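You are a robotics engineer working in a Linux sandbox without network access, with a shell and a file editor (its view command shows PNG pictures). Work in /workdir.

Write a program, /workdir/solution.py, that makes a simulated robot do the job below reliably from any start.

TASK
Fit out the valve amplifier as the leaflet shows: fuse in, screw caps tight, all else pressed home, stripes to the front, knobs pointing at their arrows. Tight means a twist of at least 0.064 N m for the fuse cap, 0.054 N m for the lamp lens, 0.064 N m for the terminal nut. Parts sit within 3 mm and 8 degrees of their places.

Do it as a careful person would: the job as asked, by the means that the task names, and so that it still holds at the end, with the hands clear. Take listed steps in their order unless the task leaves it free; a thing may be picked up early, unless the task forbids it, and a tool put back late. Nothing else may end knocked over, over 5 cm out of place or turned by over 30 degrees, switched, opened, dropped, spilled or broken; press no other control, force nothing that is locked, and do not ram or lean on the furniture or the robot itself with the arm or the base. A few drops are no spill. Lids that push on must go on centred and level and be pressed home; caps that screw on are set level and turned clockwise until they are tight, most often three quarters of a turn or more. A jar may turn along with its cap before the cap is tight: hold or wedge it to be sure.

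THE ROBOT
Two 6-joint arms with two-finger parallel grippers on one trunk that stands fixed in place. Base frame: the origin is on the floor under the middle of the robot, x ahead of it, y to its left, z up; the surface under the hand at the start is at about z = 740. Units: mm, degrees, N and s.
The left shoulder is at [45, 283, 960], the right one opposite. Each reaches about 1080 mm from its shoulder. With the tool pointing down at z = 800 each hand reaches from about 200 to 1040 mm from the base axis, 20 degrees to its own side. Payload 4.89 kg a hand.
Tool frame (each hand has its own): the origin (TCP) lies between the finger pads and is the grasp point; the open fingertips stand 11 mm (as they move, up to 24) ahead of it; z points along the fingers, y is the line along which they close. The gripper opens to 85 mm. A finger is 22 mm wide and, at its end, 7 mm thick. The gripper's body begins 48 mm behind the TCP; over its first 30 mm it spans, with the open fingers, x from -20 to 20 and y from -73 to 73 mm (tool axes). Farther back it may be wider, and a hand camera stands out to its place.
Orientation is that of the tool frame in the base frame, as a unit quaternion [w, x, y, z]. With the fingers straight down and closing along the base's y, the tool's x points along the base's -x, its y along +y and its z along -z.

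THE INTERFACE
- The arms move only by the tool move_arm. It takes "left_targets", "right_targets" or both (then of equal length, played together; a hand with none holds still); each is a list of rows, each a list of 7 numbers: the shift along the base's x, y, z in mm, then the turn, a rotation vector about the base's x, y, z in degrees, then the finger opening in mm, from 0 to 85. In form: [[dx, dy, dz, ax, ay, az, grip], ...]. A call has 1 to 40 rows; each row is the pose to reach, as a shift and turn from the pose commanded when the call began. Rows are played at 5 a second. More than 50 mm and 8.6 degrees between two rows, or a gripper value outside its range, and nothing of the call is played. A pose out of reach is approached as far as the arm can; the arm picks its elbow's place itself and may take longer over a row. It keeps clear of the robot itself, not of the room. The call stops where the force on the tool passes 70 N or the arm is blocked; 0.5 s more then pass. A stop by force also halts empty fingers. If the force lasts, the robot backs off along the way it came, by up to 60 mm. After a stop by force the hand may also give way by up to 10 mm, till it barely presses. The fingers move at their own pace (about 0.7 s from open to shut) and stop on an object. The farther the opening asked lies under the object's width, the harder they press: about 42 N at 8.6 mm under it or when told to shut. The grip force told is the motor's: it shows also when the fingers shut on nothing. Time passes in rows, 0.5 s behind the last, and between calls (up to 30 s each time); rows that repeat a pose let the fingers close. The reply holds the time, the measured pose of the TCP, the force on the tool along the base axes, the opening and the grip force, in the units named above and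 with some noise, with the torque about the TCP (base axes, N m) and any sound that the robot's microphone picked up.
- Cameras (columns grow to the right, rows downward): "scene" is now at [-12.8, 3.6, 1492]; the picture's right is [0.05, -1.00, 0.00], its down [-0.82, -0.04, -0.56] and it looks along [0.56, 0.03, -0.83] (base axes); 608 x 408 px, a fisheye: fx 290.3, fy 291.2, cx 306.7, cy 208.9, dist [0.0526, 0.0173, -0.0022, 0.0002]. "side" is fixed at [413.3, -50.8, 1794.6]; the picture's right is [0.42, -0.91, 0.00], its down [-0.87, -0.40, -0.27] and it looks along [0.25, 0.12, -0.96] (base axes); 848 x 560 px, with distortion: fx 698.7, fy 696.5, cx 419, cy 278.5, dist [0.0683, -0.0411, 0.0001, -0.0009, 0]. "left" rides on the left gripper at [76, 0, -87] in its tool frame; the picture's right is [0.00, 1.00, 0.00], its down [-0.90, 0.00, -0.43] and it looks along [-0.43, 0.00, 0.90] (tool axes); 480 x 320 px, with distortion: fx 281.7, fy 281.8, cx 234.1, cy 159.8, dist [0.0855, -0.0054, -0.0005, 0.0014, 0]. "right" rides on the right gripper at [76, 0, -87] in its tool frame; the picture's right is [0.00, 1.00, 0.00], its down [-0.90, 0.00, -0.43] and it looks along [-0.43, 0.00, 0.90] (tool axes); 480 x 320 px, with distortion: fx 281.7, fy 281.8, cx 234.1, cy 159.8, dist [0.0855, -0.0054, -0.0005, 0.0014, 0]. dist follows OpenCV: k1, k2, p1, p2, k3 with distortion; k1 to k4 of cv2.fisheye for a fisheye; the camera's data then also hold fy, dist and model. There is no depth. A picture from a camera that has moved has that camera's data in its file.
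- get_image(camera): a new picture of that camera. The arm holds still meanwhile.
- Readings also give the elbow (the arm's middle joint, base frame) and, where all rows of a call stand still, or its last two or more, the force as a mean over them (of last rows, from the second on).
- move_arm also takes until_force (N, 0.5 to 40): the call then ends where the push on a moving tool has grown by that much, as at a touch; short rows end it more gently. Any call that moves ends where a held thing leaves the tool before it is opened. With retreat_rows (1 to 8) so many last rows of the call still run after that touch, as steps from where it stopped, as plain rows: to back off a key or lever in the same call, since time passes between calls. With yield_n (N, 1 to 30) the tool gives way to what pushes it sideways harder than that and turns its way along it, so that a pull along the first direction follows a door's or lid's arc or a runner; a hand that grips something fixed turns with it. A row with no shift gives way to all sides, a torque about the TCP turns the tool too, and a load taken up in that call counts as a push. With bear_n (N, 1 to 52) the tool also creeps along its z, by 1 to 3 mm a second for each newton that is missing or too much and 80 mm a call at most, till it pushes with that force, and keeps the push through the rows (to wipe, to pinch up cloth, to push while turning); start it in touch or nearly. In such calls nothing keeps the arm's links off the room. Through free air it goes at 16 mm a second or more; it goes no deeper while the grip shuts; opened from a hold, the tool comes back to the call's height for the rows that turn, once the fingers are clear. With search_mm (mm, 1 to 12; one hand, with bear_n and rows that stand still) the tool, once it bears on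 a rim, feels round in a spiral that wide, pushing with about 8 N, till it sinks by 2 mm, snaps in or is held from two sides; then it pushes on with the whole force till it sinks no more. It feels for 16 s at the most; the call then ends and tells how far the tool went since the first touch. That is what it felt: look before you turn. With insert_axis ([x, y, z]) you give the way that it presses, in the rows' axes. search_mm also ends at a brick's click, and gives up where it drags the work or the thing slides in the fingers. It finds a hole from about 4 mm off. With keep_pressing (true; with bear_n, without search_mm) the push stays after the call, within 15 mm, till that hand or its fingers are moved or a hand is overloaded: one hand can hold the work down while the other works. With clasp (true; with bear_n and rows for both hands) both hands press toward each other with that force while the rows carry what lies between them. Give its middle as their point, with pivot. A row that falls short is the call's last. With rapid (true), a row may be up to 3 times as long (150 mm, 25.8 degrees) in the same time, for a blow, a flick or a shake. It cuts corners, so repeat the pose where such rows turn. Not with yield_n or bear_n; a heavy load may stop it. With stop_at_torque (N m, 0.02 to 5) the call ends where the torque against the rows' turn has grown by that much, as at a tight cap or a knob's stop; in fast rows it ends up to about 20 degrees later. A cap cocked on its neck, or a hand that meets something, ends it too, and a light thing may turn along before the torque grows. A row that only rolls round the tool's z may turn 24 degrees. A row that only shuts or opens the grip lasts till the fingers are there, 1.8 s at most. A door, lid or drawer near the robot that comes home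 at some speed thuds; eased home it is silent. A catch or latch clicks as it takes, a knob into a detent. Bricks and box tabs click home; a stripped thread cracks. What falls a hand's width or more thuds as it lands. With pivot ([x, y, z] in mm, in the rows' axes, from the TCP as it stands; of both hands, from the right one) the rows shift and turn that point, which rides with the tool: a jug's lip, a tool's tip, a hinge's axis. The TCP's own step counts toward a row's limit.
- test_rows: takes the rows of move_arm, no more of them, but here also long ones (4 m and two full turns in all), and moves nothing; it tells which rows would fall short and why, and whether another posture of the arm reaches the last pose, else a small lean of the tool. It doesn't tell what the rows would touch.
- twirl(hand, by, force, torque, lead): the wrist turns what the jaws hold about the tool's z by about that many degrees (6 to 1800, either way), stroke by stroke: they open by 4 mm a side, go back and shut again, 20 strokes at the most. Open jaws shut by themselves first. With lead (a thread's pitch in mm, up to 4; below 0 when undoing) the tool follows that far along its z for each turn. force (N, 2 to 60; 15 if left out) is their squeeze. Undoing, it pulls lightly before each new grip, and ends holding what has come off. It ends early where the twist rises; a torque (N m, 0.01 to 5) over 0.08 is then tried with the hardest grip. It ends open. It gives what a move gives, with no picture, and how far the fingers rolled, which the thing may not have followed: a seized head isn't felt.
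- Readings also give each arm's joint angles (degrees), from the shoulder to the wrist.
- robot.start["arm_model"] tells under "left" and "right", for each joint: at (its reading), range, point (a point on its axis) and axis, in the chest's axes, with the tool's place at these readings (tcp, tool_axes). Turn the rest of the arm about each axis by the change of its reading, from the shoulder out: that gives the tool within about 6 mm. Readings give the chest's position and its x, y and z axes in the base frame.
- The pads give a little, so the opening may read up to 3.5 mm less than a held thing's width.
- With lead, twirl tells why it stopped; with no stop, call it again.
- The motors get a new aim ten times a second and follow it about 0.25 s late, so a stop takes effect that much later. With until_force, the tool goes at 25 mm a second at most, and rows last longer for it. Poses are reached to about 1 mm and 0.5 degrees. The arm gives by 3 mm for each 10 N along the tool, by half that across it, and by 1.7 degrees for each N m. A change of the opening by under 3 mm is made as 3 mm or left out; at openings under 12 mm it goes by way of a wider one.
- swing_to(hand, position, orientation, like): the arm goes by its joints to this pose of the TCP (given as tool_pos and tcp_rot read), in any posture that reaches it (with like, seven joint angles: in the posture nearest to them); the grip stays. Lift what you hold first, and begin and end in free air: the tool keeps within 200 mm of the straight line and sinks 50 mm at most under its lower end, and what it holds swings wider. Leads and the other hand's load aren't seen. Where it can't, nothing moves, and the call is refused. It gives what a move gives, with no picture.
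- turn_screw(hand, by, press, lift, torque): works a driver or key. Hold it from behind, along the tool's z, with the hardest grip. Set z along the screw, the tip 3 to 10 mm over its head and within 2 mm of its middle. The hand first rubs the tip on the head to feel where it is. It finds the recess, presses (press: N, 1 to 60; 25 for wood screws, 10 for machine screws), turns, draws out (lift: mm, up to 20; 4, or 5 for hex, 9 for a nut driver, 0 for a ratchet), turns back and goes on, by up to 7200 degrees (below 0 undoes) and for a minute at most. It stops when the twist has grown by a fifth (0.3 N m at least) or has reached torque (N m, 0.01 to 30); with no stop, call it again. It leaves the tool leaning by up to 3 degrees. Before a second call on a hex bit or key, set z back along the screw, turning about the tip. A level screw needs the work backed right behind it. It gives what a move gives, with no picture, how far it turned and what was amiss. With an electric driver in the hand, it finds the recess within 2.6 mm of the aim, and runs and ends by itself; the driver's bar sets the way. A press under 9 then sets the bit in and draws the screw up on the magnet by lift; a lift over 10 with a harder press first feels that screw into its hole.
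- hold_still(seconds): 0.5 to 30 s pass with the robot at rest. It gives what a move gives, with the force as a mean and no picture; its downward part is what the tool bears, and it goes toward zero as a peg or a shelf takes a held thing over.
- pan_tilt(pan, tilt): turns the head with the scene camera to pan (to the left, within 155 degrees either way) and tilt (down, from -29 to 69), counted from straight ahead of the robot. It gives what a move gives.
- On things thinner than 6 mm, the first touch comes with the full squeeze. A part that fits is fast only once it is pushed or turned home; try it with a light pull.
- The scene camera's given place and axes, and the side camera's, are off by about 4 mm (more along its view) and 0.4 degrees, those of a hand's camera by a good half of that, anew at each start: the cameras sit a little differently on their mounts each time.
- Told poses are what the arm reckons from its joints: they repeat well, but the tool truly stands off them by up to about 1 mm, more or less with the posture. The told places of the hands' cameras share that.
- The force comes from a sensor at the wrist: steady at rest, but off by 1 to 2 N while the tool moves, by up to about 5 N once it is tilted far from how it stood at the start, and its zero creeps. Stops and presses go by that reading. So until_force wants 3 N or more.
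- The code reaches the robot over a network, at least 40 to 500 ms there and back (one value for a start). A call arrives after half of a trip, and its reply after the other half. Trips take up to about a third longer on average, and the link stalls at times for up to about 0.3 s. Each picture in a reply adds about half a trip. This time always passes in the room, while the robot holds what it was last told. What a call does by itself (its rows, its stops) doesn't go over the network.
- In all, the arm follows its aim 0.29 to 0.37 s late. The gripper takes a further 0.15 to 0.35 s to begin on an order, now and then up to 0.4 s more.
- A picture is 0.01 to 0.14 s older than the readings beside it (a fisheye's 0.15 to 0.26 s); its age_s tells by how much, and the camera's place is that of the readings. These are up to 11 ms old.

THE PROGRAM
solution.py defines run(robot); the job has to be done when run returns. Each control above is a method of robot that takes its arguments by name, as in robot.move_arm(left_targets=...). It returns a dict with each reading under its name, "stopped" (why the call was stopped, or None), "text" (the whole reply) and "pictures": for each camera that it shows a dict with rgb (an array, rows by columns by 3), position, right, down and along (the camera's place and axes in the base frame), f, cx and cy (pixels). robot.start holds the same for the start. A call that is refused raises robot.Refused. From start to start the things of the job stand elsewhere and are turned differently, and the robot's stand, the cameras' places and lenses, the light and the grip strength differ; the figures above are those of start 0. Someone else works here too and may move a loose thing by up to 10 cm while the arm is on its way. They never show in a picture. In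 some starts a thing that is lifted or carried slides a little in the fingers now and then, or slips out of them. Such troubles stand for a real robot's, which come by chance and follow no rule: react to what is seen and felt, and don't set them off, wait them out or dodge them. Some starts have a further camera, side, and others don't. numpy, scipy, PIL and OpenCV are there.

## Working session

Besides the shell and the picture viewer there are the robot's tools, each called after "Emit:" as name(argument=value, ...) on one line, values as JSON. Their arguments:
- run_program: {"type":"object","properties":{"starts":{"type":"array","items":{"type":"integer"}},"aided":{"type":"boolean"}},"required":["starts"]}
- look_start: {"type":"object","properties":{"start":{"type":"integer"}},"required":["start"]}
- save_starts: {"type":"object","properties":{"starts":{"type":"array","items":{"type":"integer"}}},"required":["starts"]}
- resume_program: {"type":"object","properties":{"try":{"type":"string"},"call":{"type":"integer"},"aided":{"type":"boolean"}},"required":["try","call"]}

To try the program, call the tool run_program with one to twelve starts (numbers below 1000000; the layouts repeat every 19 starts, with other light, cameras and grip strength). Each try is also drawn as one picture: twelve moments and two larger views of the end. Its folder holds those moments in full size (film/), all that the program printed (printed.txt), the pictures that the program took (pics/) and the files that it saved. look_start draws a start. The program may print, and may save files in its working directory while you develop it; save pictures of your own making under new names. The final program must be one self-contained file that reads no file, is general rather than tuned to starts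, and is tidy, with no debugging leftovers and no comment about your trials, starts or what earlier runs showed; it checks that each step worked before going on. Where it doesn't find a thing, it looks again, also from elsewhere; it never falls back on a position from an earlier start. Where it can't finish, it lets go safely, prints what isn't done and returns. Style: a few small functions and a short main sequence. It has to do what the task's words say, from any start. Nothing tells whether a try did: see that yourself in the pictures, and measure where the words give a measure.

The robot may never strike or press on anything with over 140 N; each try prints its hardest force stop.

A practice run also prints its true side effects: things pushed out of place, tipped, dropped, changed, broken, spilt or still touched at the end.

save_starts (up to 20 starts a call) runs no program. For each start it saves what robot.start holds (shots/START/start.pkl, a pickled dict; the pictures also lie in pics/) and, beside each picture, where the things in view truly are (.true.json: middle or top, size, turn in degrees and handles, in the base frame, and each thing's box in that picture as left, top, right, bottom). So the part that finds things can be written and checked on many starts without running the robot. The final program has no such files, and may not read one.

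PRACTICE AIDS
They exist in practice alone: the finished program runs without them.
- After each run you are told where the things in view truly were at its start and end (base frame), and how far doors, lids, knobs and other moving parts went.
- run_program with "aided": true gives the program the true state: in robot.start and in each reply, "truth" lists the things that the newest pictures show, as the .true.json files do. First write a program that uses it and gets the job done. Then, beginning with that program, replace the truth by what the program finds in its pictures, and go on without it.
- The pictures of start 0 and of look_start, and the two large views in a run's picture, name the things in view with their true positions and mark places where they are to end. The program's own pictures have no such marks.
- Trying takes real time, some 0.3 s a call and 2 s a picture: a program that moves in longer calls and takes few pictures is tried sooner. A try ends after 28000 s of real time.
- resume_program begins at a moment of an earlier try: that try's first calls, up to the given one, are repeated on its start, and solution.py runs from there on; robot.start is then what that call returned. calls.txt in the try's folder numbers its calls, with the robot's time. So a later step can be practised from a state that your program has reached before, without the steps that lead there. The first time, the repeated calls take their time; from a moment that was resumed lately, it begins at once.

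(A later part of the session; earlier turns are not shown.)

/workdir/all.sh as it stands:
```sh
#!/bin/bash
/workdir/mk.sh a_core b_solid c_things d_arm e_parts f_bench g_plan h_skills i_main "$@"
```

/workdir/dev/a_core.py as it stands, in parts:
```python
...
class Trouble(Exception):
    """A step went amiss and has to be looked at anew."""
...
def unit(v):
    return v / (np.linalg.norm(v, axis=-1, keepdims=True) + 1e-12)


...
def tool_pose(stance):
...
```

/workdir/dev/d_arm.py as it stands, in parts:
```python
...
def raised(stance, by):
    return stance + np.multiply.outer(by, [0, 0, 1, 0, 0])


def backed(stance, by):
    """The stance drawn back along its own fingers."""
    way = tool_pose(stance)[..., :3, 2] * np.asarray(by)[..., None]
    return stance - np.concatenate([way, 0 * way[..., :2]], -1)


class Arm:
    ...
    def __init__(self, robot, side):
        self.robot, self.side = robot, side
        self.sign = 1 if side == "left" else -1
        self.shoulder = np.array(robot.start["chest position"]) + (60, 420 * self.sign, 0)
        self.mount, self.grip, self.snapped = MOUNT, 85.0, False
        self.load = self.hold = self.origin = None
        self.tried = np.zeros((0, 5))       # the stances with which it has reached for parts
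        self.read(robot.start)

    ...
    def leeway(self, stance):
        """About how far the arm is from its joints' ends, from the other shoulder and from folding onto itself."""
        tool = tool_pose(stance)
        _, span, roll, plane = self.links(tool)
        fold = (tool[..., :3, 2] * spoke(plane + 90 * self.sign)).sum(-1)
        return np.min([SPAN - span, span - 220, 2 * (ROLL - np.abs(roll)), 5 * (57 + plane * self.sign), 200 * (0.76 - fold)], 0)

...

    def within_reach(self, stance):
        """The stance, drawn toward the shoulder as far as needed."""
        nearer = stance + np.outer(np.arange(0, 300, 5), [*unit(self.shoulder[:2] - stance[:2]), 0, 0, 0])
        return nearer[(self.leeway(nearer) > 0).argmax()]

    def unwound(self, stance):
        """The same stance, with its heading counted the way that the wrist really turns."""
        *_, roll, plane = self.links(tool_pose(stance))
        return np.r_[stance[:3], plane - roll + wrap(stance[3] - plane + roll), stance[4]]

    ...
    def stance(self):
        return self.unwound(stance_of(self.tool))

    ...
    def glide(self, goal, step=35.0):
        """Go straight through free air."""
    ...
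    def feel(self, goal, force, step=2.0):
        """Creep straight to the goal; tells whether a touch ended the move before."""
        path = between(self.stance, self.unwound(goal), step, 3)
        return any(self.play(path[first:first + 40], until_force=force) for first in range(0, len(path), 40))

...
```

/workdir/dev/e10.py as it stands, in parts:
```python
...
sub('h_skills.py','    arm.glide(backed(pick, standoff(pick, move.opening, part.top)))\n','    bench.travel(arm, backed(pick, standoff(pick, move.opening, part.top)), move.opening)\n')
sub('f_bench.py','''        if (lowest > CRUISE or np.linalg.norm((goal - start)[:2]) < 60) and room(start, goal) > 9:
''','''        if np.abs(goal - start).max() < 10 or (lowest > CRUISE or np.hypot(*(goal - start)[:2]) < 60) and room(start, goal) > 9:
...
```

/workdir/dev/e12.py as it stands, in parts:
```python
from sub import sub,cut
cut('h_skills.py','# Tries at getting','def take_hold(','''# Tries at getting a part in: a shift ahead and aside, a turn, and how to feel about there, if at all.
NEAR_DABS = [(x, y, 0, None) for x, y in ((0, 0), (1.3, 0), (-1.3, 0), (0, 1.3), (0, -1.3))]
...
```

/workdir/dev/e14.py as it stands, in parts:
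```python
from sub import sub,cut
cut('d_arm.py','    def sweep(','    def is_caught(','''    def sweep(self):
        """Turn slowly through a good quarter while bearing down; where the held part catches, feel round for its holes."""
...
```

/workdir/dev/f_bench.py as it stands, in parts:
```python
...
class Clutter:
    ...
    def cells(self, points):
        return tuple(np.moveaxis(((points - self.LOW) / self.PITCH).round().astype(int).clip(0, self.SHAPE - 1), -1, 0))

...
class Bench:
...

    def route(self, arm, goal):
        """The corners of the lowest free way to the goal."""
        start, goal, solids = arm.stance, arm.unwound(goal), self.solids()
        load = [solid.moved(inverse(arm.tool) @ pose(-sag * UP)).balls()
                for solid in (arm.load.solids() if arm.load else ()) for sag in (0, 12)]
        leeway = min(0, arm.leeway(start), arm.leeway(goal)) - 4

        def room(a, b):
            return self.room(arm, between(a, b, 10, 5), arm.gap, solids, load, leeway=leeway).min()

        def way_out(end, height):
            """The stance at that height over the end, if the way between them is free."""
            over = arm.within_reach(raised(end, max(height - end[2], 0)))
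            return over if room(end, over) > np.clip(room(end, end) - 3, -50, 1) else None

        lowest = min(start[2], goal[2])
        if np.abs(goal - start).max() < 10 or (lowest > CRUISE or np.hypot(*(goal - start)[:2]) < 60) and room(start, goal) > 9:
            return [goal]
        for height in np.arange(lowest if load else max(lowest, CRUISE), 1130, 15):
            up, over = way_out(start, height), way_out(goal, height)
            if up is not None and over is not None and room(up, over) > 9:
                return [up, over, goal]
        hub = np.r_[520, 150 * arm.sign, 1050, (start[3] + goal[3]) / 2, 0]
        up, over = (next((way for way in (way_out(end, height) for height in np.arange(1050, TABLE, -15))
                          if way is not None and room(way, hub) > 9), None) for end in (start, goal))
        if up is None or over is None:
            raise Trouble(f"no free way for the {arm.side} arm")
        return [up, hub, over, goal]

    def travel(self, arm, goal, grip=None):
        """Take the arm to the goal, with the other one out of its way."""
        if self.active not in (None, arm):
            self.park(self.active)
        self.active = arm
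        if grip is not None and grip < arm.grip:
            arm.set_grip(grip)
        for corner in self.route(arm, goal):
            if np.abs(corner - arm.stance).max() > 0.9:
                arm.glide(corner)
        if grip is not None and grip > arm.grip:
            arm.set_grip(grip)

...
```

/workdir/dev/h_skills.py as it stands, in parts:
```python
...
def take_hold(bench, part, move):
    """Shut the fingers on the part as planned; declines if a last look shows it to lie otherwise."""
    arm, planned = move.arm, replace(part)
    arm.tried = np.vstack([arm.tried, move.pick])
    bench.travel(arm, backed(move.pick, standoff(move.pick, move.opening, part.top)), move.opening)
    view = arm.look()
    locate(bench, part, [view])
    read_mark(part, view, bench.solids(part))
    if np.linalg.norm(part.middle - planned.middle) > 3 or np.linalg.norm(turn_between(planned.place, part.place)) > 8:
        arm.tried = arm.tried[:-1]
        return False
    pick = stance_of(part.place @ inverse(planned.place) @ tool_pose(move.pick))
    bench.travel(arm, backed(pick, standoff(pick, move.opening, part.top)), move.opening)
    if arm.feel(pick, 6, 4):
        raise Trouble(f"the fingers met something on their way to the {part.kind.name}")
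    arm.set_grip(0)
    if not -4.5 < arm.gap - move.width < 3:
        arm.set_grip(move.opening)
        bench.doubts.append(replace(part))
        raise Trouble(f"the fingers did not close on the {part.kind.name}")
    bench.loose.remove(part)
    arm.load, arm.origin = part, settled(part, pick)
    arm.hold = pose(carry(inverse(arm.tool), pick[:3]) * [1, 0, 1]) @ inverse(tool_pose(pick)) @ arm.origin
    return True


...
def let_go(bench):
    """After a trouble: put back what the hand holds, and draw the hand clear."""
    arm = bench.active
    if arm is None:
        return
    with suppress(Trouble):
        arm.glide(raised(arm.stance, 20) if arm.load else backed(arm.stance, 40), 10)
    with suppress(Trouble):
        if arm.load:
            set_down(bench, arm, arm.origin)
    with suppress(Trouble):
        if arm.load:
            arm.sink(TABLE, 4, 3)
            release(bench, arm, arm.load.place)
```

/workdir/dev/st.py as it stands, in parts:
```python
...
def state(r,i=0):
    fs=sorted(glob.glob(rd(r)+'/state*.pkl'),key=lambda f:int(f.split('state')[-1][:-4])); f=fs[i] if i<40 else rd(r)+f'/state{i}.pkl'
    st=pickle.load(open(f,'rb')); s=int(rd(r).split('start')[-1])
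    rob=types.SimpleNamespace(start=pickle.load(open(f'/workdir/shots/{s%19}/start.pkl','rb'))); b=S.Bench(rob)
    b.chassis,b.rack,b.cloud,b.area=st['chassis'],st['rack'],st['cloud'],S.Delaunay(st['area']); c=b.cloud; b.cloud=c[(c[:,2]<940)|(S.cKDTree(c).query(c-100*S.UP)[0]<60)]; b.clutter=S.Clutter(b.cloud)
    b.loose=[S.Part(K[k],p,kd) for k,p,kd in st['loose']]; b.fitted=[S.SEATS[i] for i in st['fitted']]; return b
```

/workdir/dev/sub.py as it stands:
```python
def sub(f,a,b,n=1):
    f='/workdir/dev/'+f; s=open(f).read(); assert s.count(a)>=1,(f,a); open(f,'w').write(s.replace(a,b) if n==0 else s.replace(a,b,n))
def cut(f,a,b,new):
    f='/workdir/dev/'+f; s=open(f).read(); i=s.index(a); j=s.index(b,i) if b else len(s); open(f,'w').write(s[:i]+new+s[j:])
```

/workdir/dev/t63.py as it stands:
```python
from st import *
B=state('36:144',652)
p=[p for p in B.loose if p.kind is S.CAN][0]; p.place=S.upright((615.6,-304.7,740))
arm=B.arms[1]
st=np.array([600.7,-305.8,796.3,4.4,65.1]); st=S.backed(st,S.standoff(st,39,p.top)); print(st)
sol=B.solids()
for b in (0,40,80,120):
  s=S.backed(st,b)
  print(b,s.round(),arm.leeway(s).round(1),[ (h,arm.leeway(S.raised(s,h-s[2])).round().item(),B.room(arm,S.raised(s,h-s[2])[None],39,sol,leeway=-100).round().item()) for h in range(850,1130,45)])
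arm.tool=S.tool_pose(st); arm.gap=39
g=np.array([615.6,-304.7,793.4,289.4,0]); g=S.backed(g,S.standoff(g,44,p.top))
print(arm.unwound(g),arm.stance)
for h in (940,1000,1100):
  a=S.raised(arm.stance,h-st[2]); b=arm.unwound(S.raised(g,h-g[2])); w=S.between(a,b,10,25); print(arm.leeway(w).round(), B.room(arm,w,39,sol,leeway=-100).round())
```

View /workdir/pics/a.png

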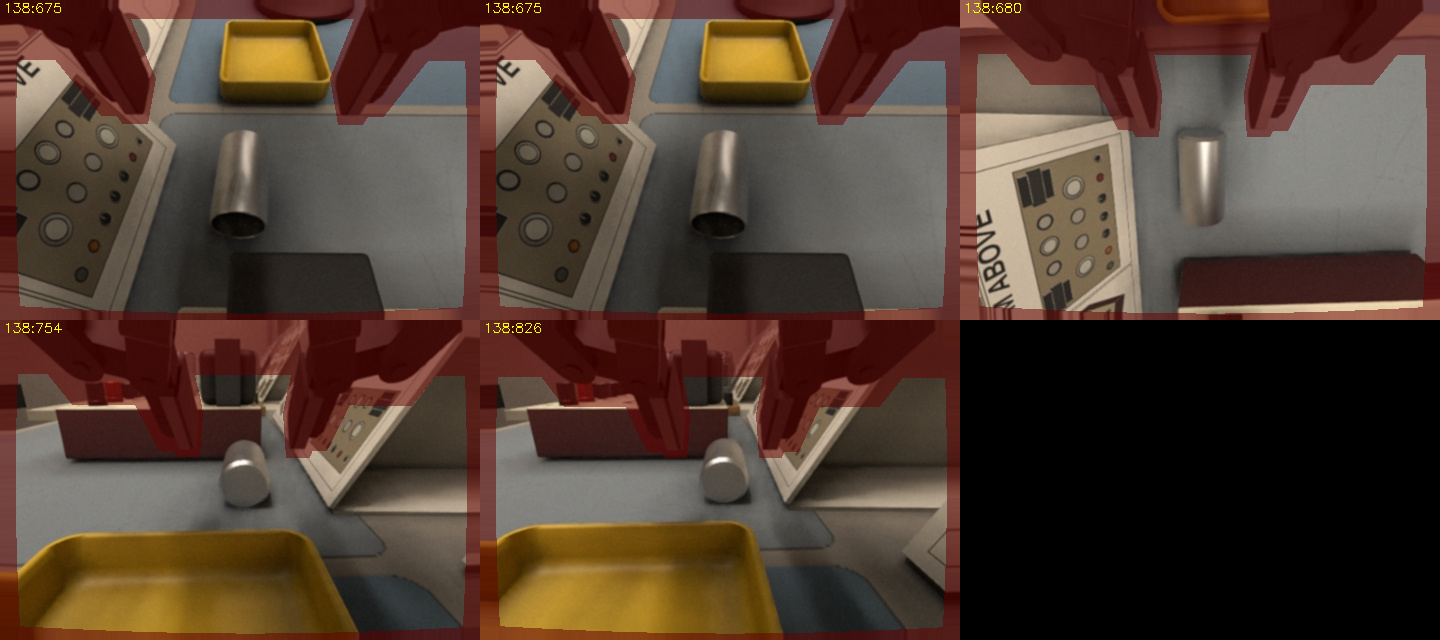

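```bash
cd /workdir/dev; cat > e15.py <<'E'
from sub import sub,cut
cut('d_arm.py','    def within_reach(','    def unwound(','''    def within_reach(self, stance):
        """The stance, shifted toward the shoulder or away from it as far as needed."""
        shifted = stance + np.outer(sorted(range(-80, 300, 5), key=abs), [*unit(self.shoulder[:2] - stance[:2]), 0, 0, 0])
        return shifted[(self.leeway(shifted) > 0).argmax()]

''')
sub('f_bench.py','''    def route(self, arm, goal):
        """The corners of the lowest free way to the goal."""''','''    def route(self, arm, goal, give):
        """The corners of the lowest free way to the goal, or None. It may pass the arm's reckoned limits by give."""''')
sub('f_bench.py','arm.leeway(goal)) - 4','arm.leeway(goal)) - give')
sub('f_bench.py','''        if up is None or over is None:
            raise Trouble(f"no free way for the {arm.side} arm")
        return [up, hub, over, goal]''','''        return None if up is None or over is None else [up, hub, over, goal]''')
sub('f_bench.py','''        for corner in self.route(arm, goal):
''','''        corners = self.route(arm, goal, 4) or self.route(arm, goal, 50)
        if not corners:
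            raise Trouble(f"no free way for the {arm.side} arm")
        for corner in corners:
''')
sub('h_skills.py','''        arm.glide(raised(arm.stance, 20) if arm.load else backed(arm.stance, 40), 10)''','''        ways = [raised(arm.stance, 20)] if arm.load else [backed(arm.stance, 40), raised(arm.stance, 40)]
        arm.feel(max(ways, key=lambda stance: min(arm.leeway(stance), 0)), 20, 5)''')
E
python e15.py; cat >> t63.py <<'E'
B.route.__func__
print(np.array(B.route(arm,g,4)).round())
arm.tool=S.tool_pose(S.backed(st,80)); print(B.route(arm,g,4),B.route(arm,g,50))
B=state('36:138',[int(f.split('state')[-1][:-4]) for f in glob.glob(rd('36:138')+'/state665.pkl')][0])
R=B.clutter.room; tops=(R==0).sum(2)
x0,y0,_=B.clutter.cells(np.array([761,-130,750]))
for x in range(x0+12,x0-2,-1): print(200+7*x,' '.join('%2d'%t if t else ' .' for t in tops[x,y0+14:y0-14:-1]))
E
python t63.py | tail -22; grep -n "def scan" -A45 b_solid.py
```

```text
[ -2.  35.  76.  83.  85.  95. 110. 130. 152.] [12. 12. 12. 12. 12. 12. 12. 12. 12.]
[ 12.  55.  91.  83.  85.  95. 110. 130. 152.] [12. 12. 12. 12. 12. 12. 12. 12. 12.]
[ 64. 110.  91.  83.  85.  95. 110. 130. 152.] [12. 12. 12. 12. 12. 12. 12. 12. 12.]
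[[ 559. -305.  930.    4.   65.]
 [ 520. -150. 1050.  -33.    0.]
 [ 616. -305. 1050.  -71.    0.]
 [ 616. -305.  832.  -71.    0.]]
[array([ 534.55, -296.72, 1045.  ,    4.4 ,   65.1 ]), array([ 615.6, -304.7, 1045. ,  -70.6,    0. ]), array([ 615.6 , -304.7 ,  831.84,  -70.6 ,    0.  ])] [array([ 534.55, -296.72, 1045.  ,    4.4 ,   65.1 ]), array([ 615.6, -304.7, 1045. ,  -70.6,    0. ]), array([ 615.6 , -304.7 ,  831.84,  -70.6 ,    0.  ])]
844 10 10 10 10 10 10 10 10 10 10 10 10 10 10 10 13 11 13 13 13 13 13  .  .  .  3  3  4
837  9  9  9  9  9  9  9  9  9  9  9  9  9  9  9  9  9 11 11 11 11 11  .  .  .  .  .  .
830  7  7  7  7  7  7  7  7  7  7  7  8  8  8  8  8  8 10 10 12 10  8  .  .  .  .  .  .
823  4  6  6  7  6  6  6  6  6  6  5  .  5  5  7  7  7  7  8  7  7  6  .  .  .  .  .  .
816  .  .  .  .  5  4  5  .  .  .  .  .  .  .  5  5  5  5  6  6  5  5  .  .  .  .  .  .
809  .  .  .  .  .  .  .  .  .  .  .  .  .  .  .  .  .  .  4  4  4  4  .  .  .  .  .  .
802  .  .  .  .  .  .  .  .  .  .  .  .  .  .  .  .  .  .  .  3  3  3  .  .  .  .  .  .
795  .  .  .  .  .  .  .  .  .  .  .  .  .  .  .  .  .  .  .  .  .  .  .  .  .  .  .  .
788  .  .  .  .  .  .  .  .  .  .  .  .  .  .  .  .  .  .  .  .  .  .  .  .  .  .  .  .
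781  .  .  .  .  .  .  .  .  .  .  .  .  .  .  .  .  .  .  .  .  .  .  .  .  .  .  4  4
774  .  .  .  .  .  .  .  .  .  .  .  .  .  .  .  .  .  .  .  .  .  .  .  .  .  .  4  5
767  .  .  .  .  .  .  .  .  .  .  .  .  .  .  .  .  .  .  .  .  .  .  .  .  .  .  4  5
760  .  .  .  .  .  .  .  .  .  .  .  .  .  .  .  .  .  .  .  .  .  .  .  .  .  4  5  4
753  .  .  .  .  .  .  .  .  .  .  .  .  .  .  .  .  .  .  .  .  .  .  .  .  .  3  3  4
326:def scan(rows):
327-    """The points above the table that show in rows of views taken side by side, without strays and phantoms in mid-air."""
328-    points = np.vstack([stereo_points(b, (a, c)) for row in rows for a, b, c in zip(row, row[1:], row[2:])])
329-    points = points[points[:, 2] > TABLE + 13]
330-    points = points[cKDTree(points).query(points, [30])[0][:, 0] < 18]
331-    return points[(points[:, 2] < TABLE + 200) | (cKDTree(points).query(points - 100 * UP)[0] < 60)]
```

```bash
cd /workdir/dev; cat > e16.py <<'E'
from sub import sub,cut
sub('h_skills.py','arm.tried = np.vstack([arm.tried, move.pick])','arm.tried = np.vstack([arm.tried, move.pick, move.pick * [1, 1, 1, 1, -1] + [0, 0, 0, 180, 0]])')
sub('h_skills.py','arm.tried = arm.tried[:-1]','arm.tried = arm.tried[:-2]')
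sub('d_arm.py','# the stances with which it has reached for parts','# the stances with which it has reached for parts, and their twins')
E
python e16.py; /workdir/all.sh z_dev
```

```text
(no output)
```

Emit:
run_program(starts=[144,148,149,150,151,152,153,154,155,157,158,163], aided=true)

```text
start 144: the program ran to its end; ended at 2595 s after 891 calls; force stops 0; side effects: none; picture: runs/037_start144/film.png
truly, at the start (base frame, mm): amplifier chassis middle [708.0, -57.0, 793.0], turned -92.0 degrees; cartridge fuse middle [545.0, 234.0, 760.0], turned 90.0 degrees; output valve middle [755.0, 166.0, 807.0], turned 90.0 degrees; output valve middle [755.0, 234.0, 807.0], turned 90.0 degrees; rectifier valve middle [685.0, 166.0, 796.0], turned 90.0 degrees; driver valve middle [545.0, 166.0, 780.0], turned 90.0 degrees; driver valve middle [615.0, 166.0, 780.0], turned 90.0 degrees; filter capacitor middle [504.0, 27.0, 754.0], turned 126.0 degrees; filter capacitor middle [462.0, 165.0, 754.0], turned -169.0 degrees; screening can middle [544.0, -190.0, 755.0], turned 58.0 degrees; screening can middle [779.0, -300.0, 755.0], turned 140.0 degrees; pointer knob middle [708.0, -279.0, 748.0], turned -73.0 degrees; pointer knob middle [577.0, -321.0, 748.0], turned -129.0 degrees; pointer knob middle [691.0, -328.0, 748.0], turned -83.0 degrees; fuse cap middle [632.0, -314.0, 753.0], turned -104.0 degrees; lamp lens middle [506.0, -49.0, 749.0], turned -107.0 degrees
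truly, at the end (base frame, mm): amplifier chassis middle [708.0, -57.0, 793.0], turned -92.0 degrees; cartridge fuse middle [651.0, 74.0, 808.0], turned 118.0 degrees; output valve middle [702.0, -145.0, 837.0], turned 88.0 degrees; output valve middle [709.0, 31.0, 837.0], turned 88.0 degrees; rectifier valve middle [766.0, -59.0, 826.0], turned 88.0 degrees; driver valve middle [706.0, -28.0, 810.0], turned 88.0 degrees; driver valve middle [704.0, -85.0, 810.0], turned 88.0 degrees; filter capacitor middle [764.0, -107.0, 812.0], turned 88.0 degrees; filter capacitor middle [769.0, -11.0, 812.0], turned 88.0 degrees; screening can middle [706.0, -28.0, 819.0], turned 150.0 degrees; screening can middle [704.0, -86.0, 819.0], turned -73.0 degrees; pointer knob middle [644.0, -96.0, 801.0], turned -93.0 degrees; pointer knob middle [647.0, -12.0, 801.0], turned -92.0 degrees; pointer knob middle [646.0, -54.0, 801.0], turned -92.0 degrees; fuse cap middle [651.0, 74.0, 815.0], turned -16.0 degrees; lamp lens middle [649.0, 33.0, 803.0], turned -32.0 degrees
Looking again: the knob does not go in.
The amplifier is fitted out.

start 148: the program ran to its end; ended at 2496 s after 901 calls; force stops 0; side effects: none; picture: runs/037_start148/film.png
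truly, at the start (base frame, mm): amplifier chassis middle [618.0, -34.0, 793.0], turned -2.0 degrees; cartridge fuse middle [495.0, 234.0, 760.0], turned 90.0 degrees; output valve middle [705.0, 166.0, 807.0], turned 90.0 degrees; output valve middle [705.0, 234.0, 807.0], turned 90.0 degrees; rectifier valve middle [635.0, 166.0, 796.0], turned 90.0 degrees; driver valve middle [495.0, 166.0, 780.0], turned 90.0 degrees; driver valve middle [565.0, 166.0, 780.0], turned 90.0 degrees; filter capacitor middle [687.0, 100.0, 754.0], turned -120.0 degrees; filter capacitor middle [436.0, 177.0, 754.0], turned 175.0 degrees; screening can middle [588.0, -174.0, 755.0], turned -4.0 degrees; screening can middle [540.0, -420.0, 755.0], turned -3.0 degrees; pointer knob middle [723.0, -187.0, 748.0], turned -153.0 degrees; pointer knob middle [747.0, -250.0, 748.0], turned -23.0 degrees; pointer knob middle [577.0, -225.0, 748.0], turned -99.0 degrees; fuse cap middle [510.0, -318.0, 749.0], turned -160.0 degrees; lamp lens middle [621.0, -315.0, 749.0], turned -96.0 degrees
truly, at the end (base frame, mm): amplifier chassis middle [618.0, -34.0, 793.0], turned -2.0 degrees; cartridge fuse middle [488.0, -91.0, 808.0], turned 43.0 degrees; output valve middle [530.0, -34.0, 837.0], turned 178.0 degrees; output valve middle [706.0, -41.0, 837.0], turned 178.0 degrees; rectifier valve middle [620.0, 24.0, 826.0], turned 178.0 degrees; driver valve middle [589.0, -36.0, 810.0], turned 88.0 degrees; driver valve middle [647.0, -38.0, 810.0], turned -2.0 degrees; filter capacitor middle [668.0, 22.0, 812.0], turned 178.0 degrees; filter capacitor middle [572.0, 26.0, 812.0], turned 178.0 degrees; screening can middle [647.0, -38.0, 819.0], turned 16.0 degrees; screening can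 middle [589.0, -36.0, 819.0], turned -93.0 degrees; pointer knob middle [616.0, -96.0, 801.0], turned -3.0 degrees; pointer knob middle [658.0, -98.0, 801.0], turned -1.0 degrees; pointer knob middle [574.0, -94.0, 801.0], turned 0.0 degrees; fuse cap middle [488.0, -91.0, 815.0], turned -165.0 degrees; lamp lens middle [529.0, -93.0, 803.0], turned -52.0 degrees
The amplifier is fitted out.

start 149: the program ran to its end; ended at 2621 s after 1076 calls; force stops 0; side effects: none; picture: runs/037_start149/film.png
truly, at the start (base frame, mm): amplifier chassis middle [777.0, 58.0, 793.0], turned 96.0 degrees; cartridge fuse middle [595.0, 334.0, 760.0], turned 90.0 degrees; output valve middle [805.0, 266.0, 807.0], turned 90.0 degrees; output valve middle [805.0, 334.0, 807.0], turned 90.0 degrees; rectifier valve middle [735.0, 266.0, 796.0], turned 90.0 degrees; driver valve middle [595.0, 266.0, 780.0], turned 90.0 degrees; driver valve middle [665.0, 266.0, 780.0], turned 90.0 degrees; filter capacitor middle [573.0, 4.0, 754.0], turned 27.0 degrees; filter capacitor middle [933.0, 330.0, 754.0], turned -141.0 degrees; screening can middle [591.0, -238.0, 755.0], turned -54.0 degrees; screening can middle [920.0, -228.0, 755.0], turned -4.0 degrees; pointer knob middle [728.0, -186.0, 748.0], turned -73.0 degrees; pointer knob middle [842.0, -238.0, 748.0], turned -80.0 degrees; pointer knob middle [560.0, -144.0, 748.0], turned -57.0 degrees; fuse cap middle [738.0, -130.0, 753.0], turned -121.0 degrees; lamp lens middle [632.0, 83.0, 749.0], turned 122.0 degrees
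truly, at the end (base frame, mm): amplifier chassis middle [777.0, 58.0, 793.0], turned 96.0 degrees; cartridge fuse middle [851.0, -64.0, 808.0], turned 20.0 degrees; output valve middle [789.0, -29.0, 837.0], turned -84.0 degrees; output valve middle [772.0, 146.0, 837.0], turned -84.0 degrees; rectifier valve middle [720.0, 52.0, 826.0], turned -84.0 degrees; driver valve middle [783.0, 29.0, 810.0], turned 6.0 degrees; driver valve middle [777.0, 87.0, 810.0], turned 96.0 degrees; filter capacitor middle [724.0, 5.0, 812.0], turned -84.0 degrees; filter capacitor middle [715.0, 100.0, 812.0], turned -84.0 degrees; screening can middle [783.0, 29.0, 819.0], turned 57.0 degrees; screening can middle [777.0, 87.0, 819.0], turned -107.0 degrees; pointer knob middle [839.0, 64.0, 801.0], turned 96.0 degrees; pointer knob middle [835.0, 106.0, 801.0], turned 95.0 degrees; pointer knob middle [843.0, 22.0, 801.0], turned 96.0 degrees; fuse cap middle [851.0, -63.0, 815.0], turned -54.0 degrees; lamp lens middle [847.0, -23.0, 803.0], turned 174.0 degrees
Looking again: the knob is not where it was seen.
Looking again: the capacitor left the fingers.
The amplifier is fitted out.

start 150: the program ran to its end; ended at 2255 s after 878 calls; force stops 0; side effects: none; picture: runs/037_start150/film.png
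truly, at the start (base frame, mm): amplifier chassis middle [740.0, -5.0, 793.0], turned -90.0 degrees; cartridge fuse middle [595.0, 284.0, 760.0], turned 90.0 degrees; output valve middle [805.0, 216.0, 807.0], turned 90.0 degrees; output valve middle [805.0, 284.0, 807.0], turned 90.0 degrees; rectifier valve middle [735.0, 216.0, 796.0], turned 90.0 degrees; driver valve middle [595.0, 216.0, 780.0], turned 90.0 degrees; driver valve middle [665.0, 216.0, 780.0], turned 90.0 degrees; filter capacitor middle [531.0, 112.0, 754.0], turned -169.0 degrees; filter capacitor middle [545.0, 8.0, 754.0], turned -41.0 degrees; screening can middle [572.0, -428.0, 755.0], turned -98.0 degrees; screening can middle [536.0, -219.0, 755.0], turned 131.0 degrees; pointer knob middle [718.0, -196.0, 748.0], turned -92.0 degrees; pointer knob middle [825.0, -234.0, 748.0], turned -70.0 degrees; pointer knob middle [660.0, -222.0, 748.0], turned -114.0 degrees; fuse cap middle [599.0, -231.0, 753.0], turned -97.0 degrees; lamp lens middle [691.0, -270.0, 749.0], turned 180.0 degrees
truly, at the end (base frame, mm): amplifier chassis middle [740.0, -5.0, 793.0], turned -90.0 degrees; cartridge fuse middle [678.0, 123.0, 808.0], turned 0.0 degrees; output valve middle [737.0, 83.0, 837.0], turned 90.0 degrees; output valve middle [737.0, -93.0, 837.0], turned 90.0 degrees; rectifier valve middle [799.0, -5.0, 826.0], turned 90.0 degrees; driver valve middle [737.0, 24.0, 810.0], turned -90.0 degrees; driver valve middle [737.0, -34.0, 810.0], turned 0.0 degrees; filter capacitor middle [798.0, 43.0, 812.0], turned 90.0 degrees; filter capacitor middle [798.0, -53.0, 812.0], turned 90.0 degrees; screening can middle [737.0, -34.0, 819.0], turned -58.0 degrees; screening can middle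 [737.0, 24.0, 819.0], turned -152.0 degrees; pointer knob middle [678.0, -5.0, 801.0], turned -89.0 degrees; pointer knob middle [678.0, -47.0, 801.0], turned -89.0 degrees; pointer knob middle [678.0, 37.0, 801.0], turned -90.0 degrees; fuse cap middle [678.0, 123.0, 815.0], turned 88.0 degrees; lamp lens middle [678.0, 82.0, 803.0], turned 107.0 degrees
Looking again: the screening can is not where it was seen.
The amplifier is fitted out.

start 151: the program ran to its end; ended at 2581 s after 1024 calls; force stops 0; side effects: none; picture: runs/037_start151/film.png
truly, at the start (base frame, mm): amplifier chassis middle [744.0, 53.0, 793.0], turned 8.0 degrees; cartridge fuse middle [645.0, 284.0, 760.0], turned 90.0 degrees; output valve middle [855.0, 216.0, 807.0], turned 90.0 degrees; output valve middle [855.0, 284.0, 807.0], turned 90.0 degrees; rectifier valve middle [785.0, 216.0, 796.0], turned 90.0 degrees; driver valve middle [645.0, 216.0, 780.0], turned 90.0 degrees; driver valve middle [715.0, 216.0, 780.0], turned 90.0 degrees; filter capacitor middle [785.0, 284.0, 781.0], turned 90.0 degrees; filter capacitor middle [561.0, 218.0, 754.0], turned 99.0 degrees; screening can middle [654.0, -173.0, 755.0], turned 68.0 degrees; screening can middle [785.0, -130.0, 755.0], turned -107.0 degrees; pointer knob middle [905.0, -224.0, 748.0], turned -88.0 degrees; pointer knob middle [776.0, -247.0, 748.0], turned -73.0 degrees; pointer knob middle [702.0, -243.0, 748.0], turned -77.0 degrees; fuse cap middle [801.0, -191.0, 753.0], turned -65.0 degrees; lamp lens middle [863.0, -187.0, 749.0], turned -88.0 degrees
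truly, at the end (base frame, mm): amplifier chassis middle [744.0, 53.0, 793.0], turned 8.0 degrees; cartridge fuse middle [626.0, -26.0, 808.0], turned 38.0 degrees; output valve middle [658.0, 38.0, 837.0], turned -172.0 degrees; output valve middle [832.0, 62.0, 837.0], turned -172.0 degrees; rectifier valve middle [736.0, 111.0, 826.0], turned -172.0 degrees; driver valve middle [716.0, 46.0, 810.0], turned 98.0 degrees; driver valve middle [773.0, 54.0, 810.0], turned 8.0 degrees; filter capacitor middle [688.0, 104.0, 812.0], turned -172.0 degrees; filter capacitor middle [784.0, 117.0, 812.0], turned -172.0 degrees; screening can middle [716.0, 46.0, 819.0], turned 157.0 degrees; screening can middle [773.0, 54.0, 819.0], turned -144.0 degrees; pointer knob middle [794.0, -3.0, 801.0], turned 9.0 degrees; pointer knob middle [753.0, -8.0, 801.0], turned 8.0 degrees; pointer knob middle [711.0, -14.0, 801.0], turned 8.0 degrees; fuse cap middle [626.0, -26.0, 815.0], turned 6.0 degrees; lamp lens middle [666.0, -21.0, 803.0], turned -33.0 degrees
Looking again: the capacitor left the fingers.
Looking again: the capacitor does not go in.
The amplifier is fitted out.

start 152: the program ran to its end; ended at 2428 s after 833 calls; force stops 0; side effects: none; picture: runs/037_start152/film.png
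truly, at the start (base frame, mm): amplifier chassis middle [644.0, 51.0, 793.0], turned -106.0 degrees; cartridge fuse middle [595.0, 334.0, 760.0], turned 90.0 degrees; output valve middle [805.0, 266.0, 807.0], turned 90.0 degrees; output valve middle [805.0, 334.0, 807.0], turned 90.0 degrees; rectifier valve middle [735.0, 266.0, 796.0], turned 90.0 degrees; driver valve middle [595.0, 266.0, 780.0], turned 90.0 degrees; driver valve middle [665.0, 266.0, 780.0], turned 90.0 degrees; filter capacitor middle [807.0, 73.0, 754.0], turned 50.0 degrees; filter capacitor middle [506.0, 273.0, 754.0], turned 125.0 degrees; screening can middle [923.0, -148.0, 755.0], turned 147.0 degrees; screening can middle [606.0, -193.0, 755.0], turned -46.0 degrees; pointer knob middle [803.0, -140.0, 748.0], turned 160.0 degrees; pointer knob middle [691.0, -284.0, 748.0], turned -111.0 degrees; pointer knob middle [804.0, -208.0, 748.0], turned -62.0 degrees; fuse cap middle [751.0, -163.0, 753.0], turned -111.0 degrees; lamp lens middle [831.0, -46.0, 749.0], turned 180.0 degrees
truly, at the end (base frame, mm): amplifier chassis middle [644.0, 51.0, 793.0], turned -106.0 degrees; cartridge fuse middle [620.0, 192.0, 808.0], turned 74.0 degrees; output valve middle [617.0, -33.0, 837.0], turned 74.0 degrees; output valve middle [666.0, 136.0, 837.0], turned 74.0 degrees; rectifier valve middle [700.0, 35.0, 826.0], turned 74.0 degrees; driver valve middle [649.0, 80.0, 810.0], turned 74.0 degrees; driver valve middle [633.0, 24.0, 810.0], turned 74.0 degrees; filter capacitor middle [686.0, -11.0, 812.0], turned 74.0 degrees; filter capacitor middle [713.0, 81.0, 812.0], turned 74.0 degrees; screening can middle [633.0, 24.0, 819.0], turned 55.0 degrees; screening can middle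 [649.0, 80.0, 819.0], turned 148.0 degrees; pointer knob middle [584.0, 68.0, 801.0], turned -106.0 degrees; pointer knob middle [596.0, 109.0, 801.0], turned -106.0 degrees; pointer knob middle [573.0, 28.0, 801.0], turned -106.0 degrees; fuse cap middle [620.0, 191.0, 815.0], turned -5.0 degrees; lamp lens middle [609.0, 152.0, 803.0], turned -74.0 degrees
The amplifier is fitted out.

start 153: the program ran to its end; ended at 1059 s after 572 calls; force stops 0; side effects: none; picture: runs/037_start153/film.png
truly, at the start (base frame, mm): amplifier chassis middle [640.0, 45.0, 793.0], turned -90.0 degrees; cartridge fuse middle [495.0, 334.0, 760.0], turned 90.0 degrees; output valve middle [705.0, 266.0, 807.0], turned 90.0 degrees; output valve middle [705.0, 334.0, 807.0], turned 90.0 degrees; rectifier valve middle [635.0, 266.0, 796.0], turned 90.0 degrees; driver valve middle [495.0, 266.0, 780.0], turned 90.0 degrees; driver valve middle [565.0, 266.0, 780.0], turned 90.0 degrees; filter capacitor middle [819.0, 307.0, 754.0], turned 13.0 degrees; filter capacitor middle [498.0, 192.0, 754.0], turned 126.0 degrees; screening can middle [431.0, -351.0, 755.0], turned 48.0 degrees; screening can middle [480.0, -144.0, 755.0], turned -162.0 degrees; pointer knob middle [720.0, -194.0, 748.0], turned 161.0 degrees; pointer knob middle [538.0, -236.0, 748.0], turned 64.0 degrees; pointer knob middle [473.0, -61.0, 748.0], turned -59.0 degrees; fuse cap middle [687.0, -150.0, 749.0], turned -180.0 degrees; lamp lens middle [457.0, 87.0, 749.0], turned -166.0 degrees
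truly, at the end (base frame, mm): amplifier chassis middle [640.0, 45.0, 793.0], turned -90.0 degrees; cartridge fuse middle [578.0, 173.0, 808.0], turned 30.0 degrees; output valve middle [705.0, 266.0, 807.0], turned 90.0 degrees; output valve middle [705.0, 334.0, 807.0], turned 90.0 degrees; rectifier valve middle [635.0, 266.0, 796.0], turned 90.0 degrees; driver valve middle [495.0, 266.0, 780.0], turned 90.0 degrees; driver valve middle [565.0, 266.0, 780.0], turned 90.0 degrees; filter capacitor middle [819.0, 307.0, 754.0], turned 13.0 degrees; filter capacitor middle [498.0, 192.0, 754.0], turned 126.0 degrees; screening can middle [431.0, -351.0, 755.0], turned 48.0 degrees; screening can middle [480.0, -144.0, 755.0], turned -162.0 degrees; pointer knob middle [720.0, -194.0, 748.0], turned 161.0 degrees; pointer knob middle [538.0, -236.0, 748.0], turned 64.0 degrees; pointer knob middle [473.0, -61.0, 748.0], turned -59.0 degrees; fuse cap middle [687.0, -150.0, 749.0], turned -180.0 degrees; lamp lens middle [457.0, 87.0, 749.0], turned -166.0 degrees
Looking again: the fingers met something on their way to the fuse cap.
Looking again: the fingers did not close on the fuse cap.
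Looking again: the fingers did not close on the fuse cap.
Looking again: no fingertip gets there.
Looking again: the fingers met something on their way to the fuse cap.
Looking again: the right arm fell short.
Looking again: the right arm was stopped in row 3 (right hand): the held thing left the tool; the commanded pose is now the measured one.
Looking again: the fingers met something on their way to the fuse cap.
dev stop

start 154: the program ran to its end; ended at 2251 s after 951 calls; force stops 0; side effects: none; picture: runs/037_start154/film.png
truly, at the start (base frame, mm): amplifier chassis middle [690.0, -105.0, 793.0], turned -90.0 degrees; cartridge fuse middle [545.0, 184.0, 760.0], turned 90.0 degrees; output valve middle [755.0, 116.0, 807.0], turned 90.0 degrees; output valve middle [755.0, 184.0, 807.0], turned 90.0 degrees; rectifier valve middle [685.0, 116.0, 796.0], turned 90.0 degrees; driver valve middle [545.0, 116.0, 780.0], turned 90.0 degrees; driver valve middle [615.0, 116.0, 780.0], turned 90.0 degrees; filter capacitor middle [924.0, 172.0, 754.0], turned 172.0 degrees; filter capacitor middle [517.0, 37.0, 754.0], turned -111.0 degrees; screening can middle [810.0, -188.0, 755.0], turned -127.0 degrees; screening can middle [529.0, -293.0, 755.0], turned -131.0 degrees; pointer knob middle [672.0, -302.0, 748.0], turned 53.0 degrees; pointer knob middle [685.0, -353.0, 748.0], turned -122.0 degrees; pointer knob middle [609.0, -314.0, 748.0], turned -92.0 degrees; fuse cap middle [640.0, -421.0, 753.0], turned -61.0 degrees; lamp lens middle [527.0, -61.0, 749.0], turned -36.0 degrees
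truly, at the end (base frame, mm): amplifier chassis middle [690.0, -105.0, 793.0], turned -90.0 degrees; cartridge fuse middle [628.0, 23.0, 808.0], turned 60.0 degrees; output valve middle [687.0, -193.0, 837.0], turned 90.0 degrees; output valve middle [687.0, -17.0, 837.0], turned 90.0 degrees; rectifier valve middle [748.0, -105.0, 826.0], turned 90.0 degrees; driver valve middle [687.0, -76.0, 810.0], turned 90.0 degrees; driver valve middle [687.0, -134.0, 810.0], turned 180.0 degrees; filter capacitor middle [748.0, -153.0, 812.0], turned 90.0 degrees; filter capacitor middle [748.0, -57.0, 812.0], turned 90.0 degrees; screening can middle [687.0, -134.0, 819.0], turned -177.0 degrees; screening can middle [687.0, -76.0, 819.0], turned -59.0 degrees; pointer knob middle [628.0, -105.0, 801.0], turned -91.0 degrees; pointer knob middle [628.0, -147.0, 801.0], turned -90.0 degrees; pointer knob middle [628.0, -63.0, 801.0], turned -88.0 degrees; fuse cap middle [628.0, 23.0, 815.0], turned -104.0 degrees; lamp lens middle [628.0, -18.0, 803.0], turned 70.0 degrees
Looking again: the screening can is not where it was seen.
The amplifier is fitted out.

start 155: the program ran to its end; ended at 2173 s after 890 calls; force stops 0; side effects: none; picture: runs/037_start155/film.png
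truly, at the start (base frame, mm): amplifier chassis middle [640.0, 95.0, 793.0], turned -90.0 degrees; cartridge fuse middle [462.0, 373.0, 760.0], turned 91.0 degrees; output valve middle [673.0, 308.0, 807.0], turned 91.0 degrees; output valve middle [672.0, 376.0, 807.0], turned 91.0 degrees; rectifier valve middle [603.0, 307.0, 796.0], turned 91.0 degrees; driver valve middle [463.0, 305.0, 780.0], turned 91.0 degrees; driver valve middle [533.0, 306.0, 780.0], turned 91.0 degrees; filter capacitor middle [494.0, 216.0, 754.0], turned -177.0 degrees; filter capacitor middle [827.0, 356.0, 754.0], turned -41.0 degrees; screening can middle [415.0, -157.0, 755.0], turned -67.0 degrees; screening can middle [518.0, -256.0, 755.0], turned 153.0 degrees; pointer knob middle [664.0, -114.0, 748.0], turned -102.0 degrees; pointer knob middle [766.0, -187.0, 748.0], turned -118.0 degrees; pointer knob middle [681.0, -159.0, 748.0], turned -71.0 degrees; fuse cap middle [608.0, -113.0, 749.0], turned -124.0 degrees; lamp lens middle [494.0, -67.0, 749.0], turned -86.0 degrees
truly, at the end (base frame, mm): amplifier chassis middle [640.0, 95.0, 793.0], turned -90.0 degrees; cartridge fuse middle [578.0, 223.0, 808.0], turned -45.0 degrees; output valve middle [637.0, 7.0, 837.0], turned 90.0 degrees; output valve middle [637.0, 183.0, 837.0], turned 90.0 degrees; rectifier valve middle [698.0, 95.0, 826.0], turned 90.0 degrees; driver valve middle [637.0, 124.0, 810.0], turned -90.0 degrees; driver valve middle [637.0, 66.0, 810.0], turned 90.0 degrees; filter capacitor middle [698.0, 143.0, 812.0], turned 90.0 degrees; filter capacitor middle [698.0, 47.0, 812.0], turned 90.0 degrees; screening can middle [637.0, 124.0, 819.0], turned 104.0 degrees; screening can middle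 [637.0, 66.0, 819.0], turned -45.0 degrees; pointer knob middle [578.0, 137.0, 801.0], turned -90.0 degrees; pointer knob middle [578.0, 53.0, 801.0], turned -92.0 degrees; pointer knob middle [578.0, 95.0, 801.0], turned -90.0 degrees; fuse cap middle [578.0, 223.0, 815.0], turned -85.0 degrees; lamp lens middle [578.0, 182.0, 803.0], turned 8.0 degrees
Looking again: the black nut is not where it was seen.
The amplifier is fitted out.

start 157: the program ran to its end; ended at 2159 s after 796 calls; force stops 0; side effects: none; picture: runs/037_start157/film.png
truly, at the start (base frame, mm): amplifier chassis middle [690.0, 95.0, 793.0], turned -90.0 degrees; cartridge fuse middle [584.0, 384.0, 760.0], turned 90.0 degrees; output valve middle [794.0, 316.0, 807.0], turned 90.0 degrees; output valve middle [794.0, 384.0, 807.0], turned 90.0 degrees; rectifier valve middle [724.0, 316.0, 796.0], turned 90.0 degrees; driver valve middle [584.0, 316.0, 780.0], turned 90.0 degrees; driver valve middle [654.0, 316.0, 780.0], turned 90.0 degrees; filter capacitor middle [478.0, 327.0, 754.0], turned 27.0 degrees; filter capacitor middle [479.0, 191.0, 754.0], turned 43.0 degrees; screening can middle [629.0, -265.0, 755.0], turned 71.0 degrees; screening can middle [761.0, -130.0, 755.0], turned 87.0 degrees; pointer knob middle [699.0, -85.0, 748.0], turned -92.0 degrees; pointer knob middle [706.0, -152.0, 748.0], turned -92.0 degrees; pointer knob middle [664.0, -156.0, 748.0], turned -91.0 degrees; fuse cap middle [557.0, -191.0, 753.0], turned -99.0 degrees; lamp lens middle [616.0, -124.0, 749.0], turned -53.0 degrees
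truly, at the end (base frame, mm): amplifier chassis middle [690.0, 95.0, 793.0], turned -90.0 degrees; cartridge fuse middle [628.0, 223.0, 808.0], turned 60.0 degrees; output valve middle [688.0, 183.0, 837.0], turned 90.0 degrees; output valve middle [687.0, 7.0, 837.0], turned 90.0 degrees; rectifier valve middle [748.0, 95.0, 826.0], turned 90.0 degrees; driver valve middle [687.0, 124.0, 810.0], turned 0.0 degrees; driver valve middle [687.0, 66.0, 810.0], turned -180.0 degrees; filter capacitor middle [748.0, 143.0, 812.0], turned 90.0 degrees; filter capacitor middle [748.0, 47.0, 812.0], turned 90.0 degrees; screening can middle [687.0, 124.0, 819.0], turned -91.0 degrees; screening can middle [687.0, 66.0, 819.0], turned -120.0 degrees; pointer knob middle [628.0, 95.0, 801.0], turned -90.0 degrees; pointer knob middle [628.0, 53.0, 801.0], turned -90.0 degrees; pointer knob middle [628.0, 137.0, 801.0], turned -89.0 degrees; fuse cap middle [628.0, 223.0, 815.0], turned -96.0 degrees; lamp lens middle [628.0, 182.0, 803.0], turned -95.0 degrees
The amplifier is fitted out.

start 158: the program ran to its end; ended at 2624 s after 931 calls; force stops 0; side effects: none; picture: runs/037_start158/film.png
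truly, at the start (base frame, mm): amplifier chassis middle [765.0, -103.0, 793.0], turned -172.0 degrees; cartridge fuse middle [631.0, 180.0, 760.0], turned 90.0 degrees; output valve middle [842.0, 114.0, 807.0], turned 90.0 degrees; output valve middle [841.0, 182.0, 807.0], turned 90.0 degrees; rectifier valve middle [772.0, 113.0, 796.0], turned 90.0 degrees; driver valve middle [632.0, 112.0, 780.0], turned 90.0 degrees; driver valve middle [702.0, 113.0, 780.0], turned 90.0 degrees; filter capacitor middle [974.0, 192.0, 754.0], turned 94.0 degrees; filter capacitor middle [562.0, -31.0, 754.0], turned 36.0 degrees; screening can middle [588.0, -263.0, 755.0], turned -39.0 degrees; screening can middle [854.0, -328.0, 755.0], turned 77.0 degrees; pointer knob middle [692.0, -247.0, 748.0], turned -61.0 degrees; pointer knob middle [927.0, -352.0, 748.0], turned -67.0 degrees; pointer knob middle [788.0, -354.0, 748.0], turned -60.0 degrees; fuse cap middle [747.0, -448.0, 749.0], turned 84.0 degrees; lamp lens middle [576.0, -348.0, 749.0], turned 44.0 degrees
truly, at the end (base frame, mm): amplifier chassis middle [765.0, -103.0, 793.0], turned -172.0 degrees; cartridge fuse middle [883.0, -23.0, 808.0], turned 38.0 degrees; output valve middle [677.0, -112.0, 837.0], turned 8.0 degrees; output valve middle [852.0, -87.0, 837.0], turned 8.0 degrees; rectifier valve middle [773.0, -160.0, 826.0], turned 8.0 degrees; driver valve middle [794.0, -96.0, 810.0], turned 8.0 degrees; driver valve middle [736.0, -104.0, 810.0], turned -172.0 degrees; filter capacitor middle [726.0, -167.0, 812.0], turned 8.0 degrees; filter capacitor middle [821.0, -153.0, 812.0], turned 8.0 degrees; screening can middle [793.0, -96.0, 819.0], turned -66.0 degrees; screening can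 middle [736.0, -104.0, 819.0], turned -142.0 degrees; pointer knob middle [798.0, -35.0, 801.0], turned -172.0 degrees; pointer knob middle [715.0, -47.0, 801.0], turned -172.0 degrees; pointer knob middle [756.0, -41.0, 801.0], turned -172.0 degrees; fuse cap middle [883.0, -23.0, 815.0], turned 179.0 degrees; lamp lens middle [843.0, -29.0, 803.0], turned -157.0 degrees
Looking again: the fuse cap is not where it was seen.
The amplifier is fitted out.

start 163: the program ran to its end; ended at 2049 s after 876 calls; force stops 0; side effects: none; picture: runs/037_start163/film.png
truly, at the start (base frame, mm): amplifier chassis middle [708.0, -57.0, 793.0], turned -92.0 degrees; cartridge fuse middle [545.0, 234.0, 760.0], turned 90.0 degrees; output valve middle [755.0, 166.0, 807.0], turned 90.0 degrees; output valve middle [755.0, 234.0, 807.0], turned 90.0 degrees; rectifier valve middle [685.0, 166.0, 796.0], turned 90.0 degrees; driver valve middle [545.0, 166.0, 780.0], turned 90.0 degrees; driver valve middle [615.0, 166.0, 780.0], turned 90.0 degrees; filter capacitor middle [504.0, 27.0, 754.0], turned 126.0 degrees; filter capacitor middle [462.0, 164.0, 754.0], turned -169.0 degrees; screening can middle [544.0, -190.0, 755.0], turned 58.0 degrees; screening can middle [779.0, -301.0, 755.0], turned 140.0 degrees; pointer knob middle [707.0, -279.0, 748.0], turned -73.0 degrees; pointer knob middle [577.0, -322.0, 748.0], turned -129.0 degrees; pointer knob middle [690.0, -329.0, 748.0], turned -83.0 degrees; fuse cap middle [632.0, -314.0, 753.0], turned -104.0 degrees; lamp lens middle [506.0, -49.0, 749.0], turned -107.0 degrees
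truly, at the end (base frame, mm): amplifier chassis middle [708.0, -57.0, 793.0], turned -92.0 degrees; cartridge fuse middle [651.0, 73.0, 808.0], turned 10.0 degrees; output valve middle [709.0, 31.0, 837.0], turned 88.0 degrees; output valve middle [702.0, -145.0, 837.0], turned 88.0 degrees; rectifier valve middle [766.0, -59.0, 826.0], turned 88.0 degrees; driver valve middle [706.0, -28.0, 810.0], turned 88.0 degrees; driver valve middle [704.0, -86.0, 810.0], turned 88.0 degrees; filter capacitor middle [764.0, -107.0, 812.0], turned 88.0 degrees; filter capacitor middle [768.0, -11.0, 812.0], turned 88.0 degrees; screening can middle [706.0, -28.0, 819.0], turned -111.0 degrees; screening can middle [704.0, -86.0, 819.0], turned -152.0 degrees; pointer knob middle [644.0, -97.0, 801.0], turned -92.0 degrees; pointer knob middle [647.0, -13.0, 801.0], turned -92.0 degrees; pointer knob middle [646.0, -55.0, 801.0], turned -92.0 degrees; fuse cap middle [651.0, 73.0, 815.0], turned -117.0 degrees; lamp lens middle [649.0, 32.0, 803.0], turned 176.0 degrees
Looking again: the fuse cap is not where it was seen.
The amplifier is fitted out.
```

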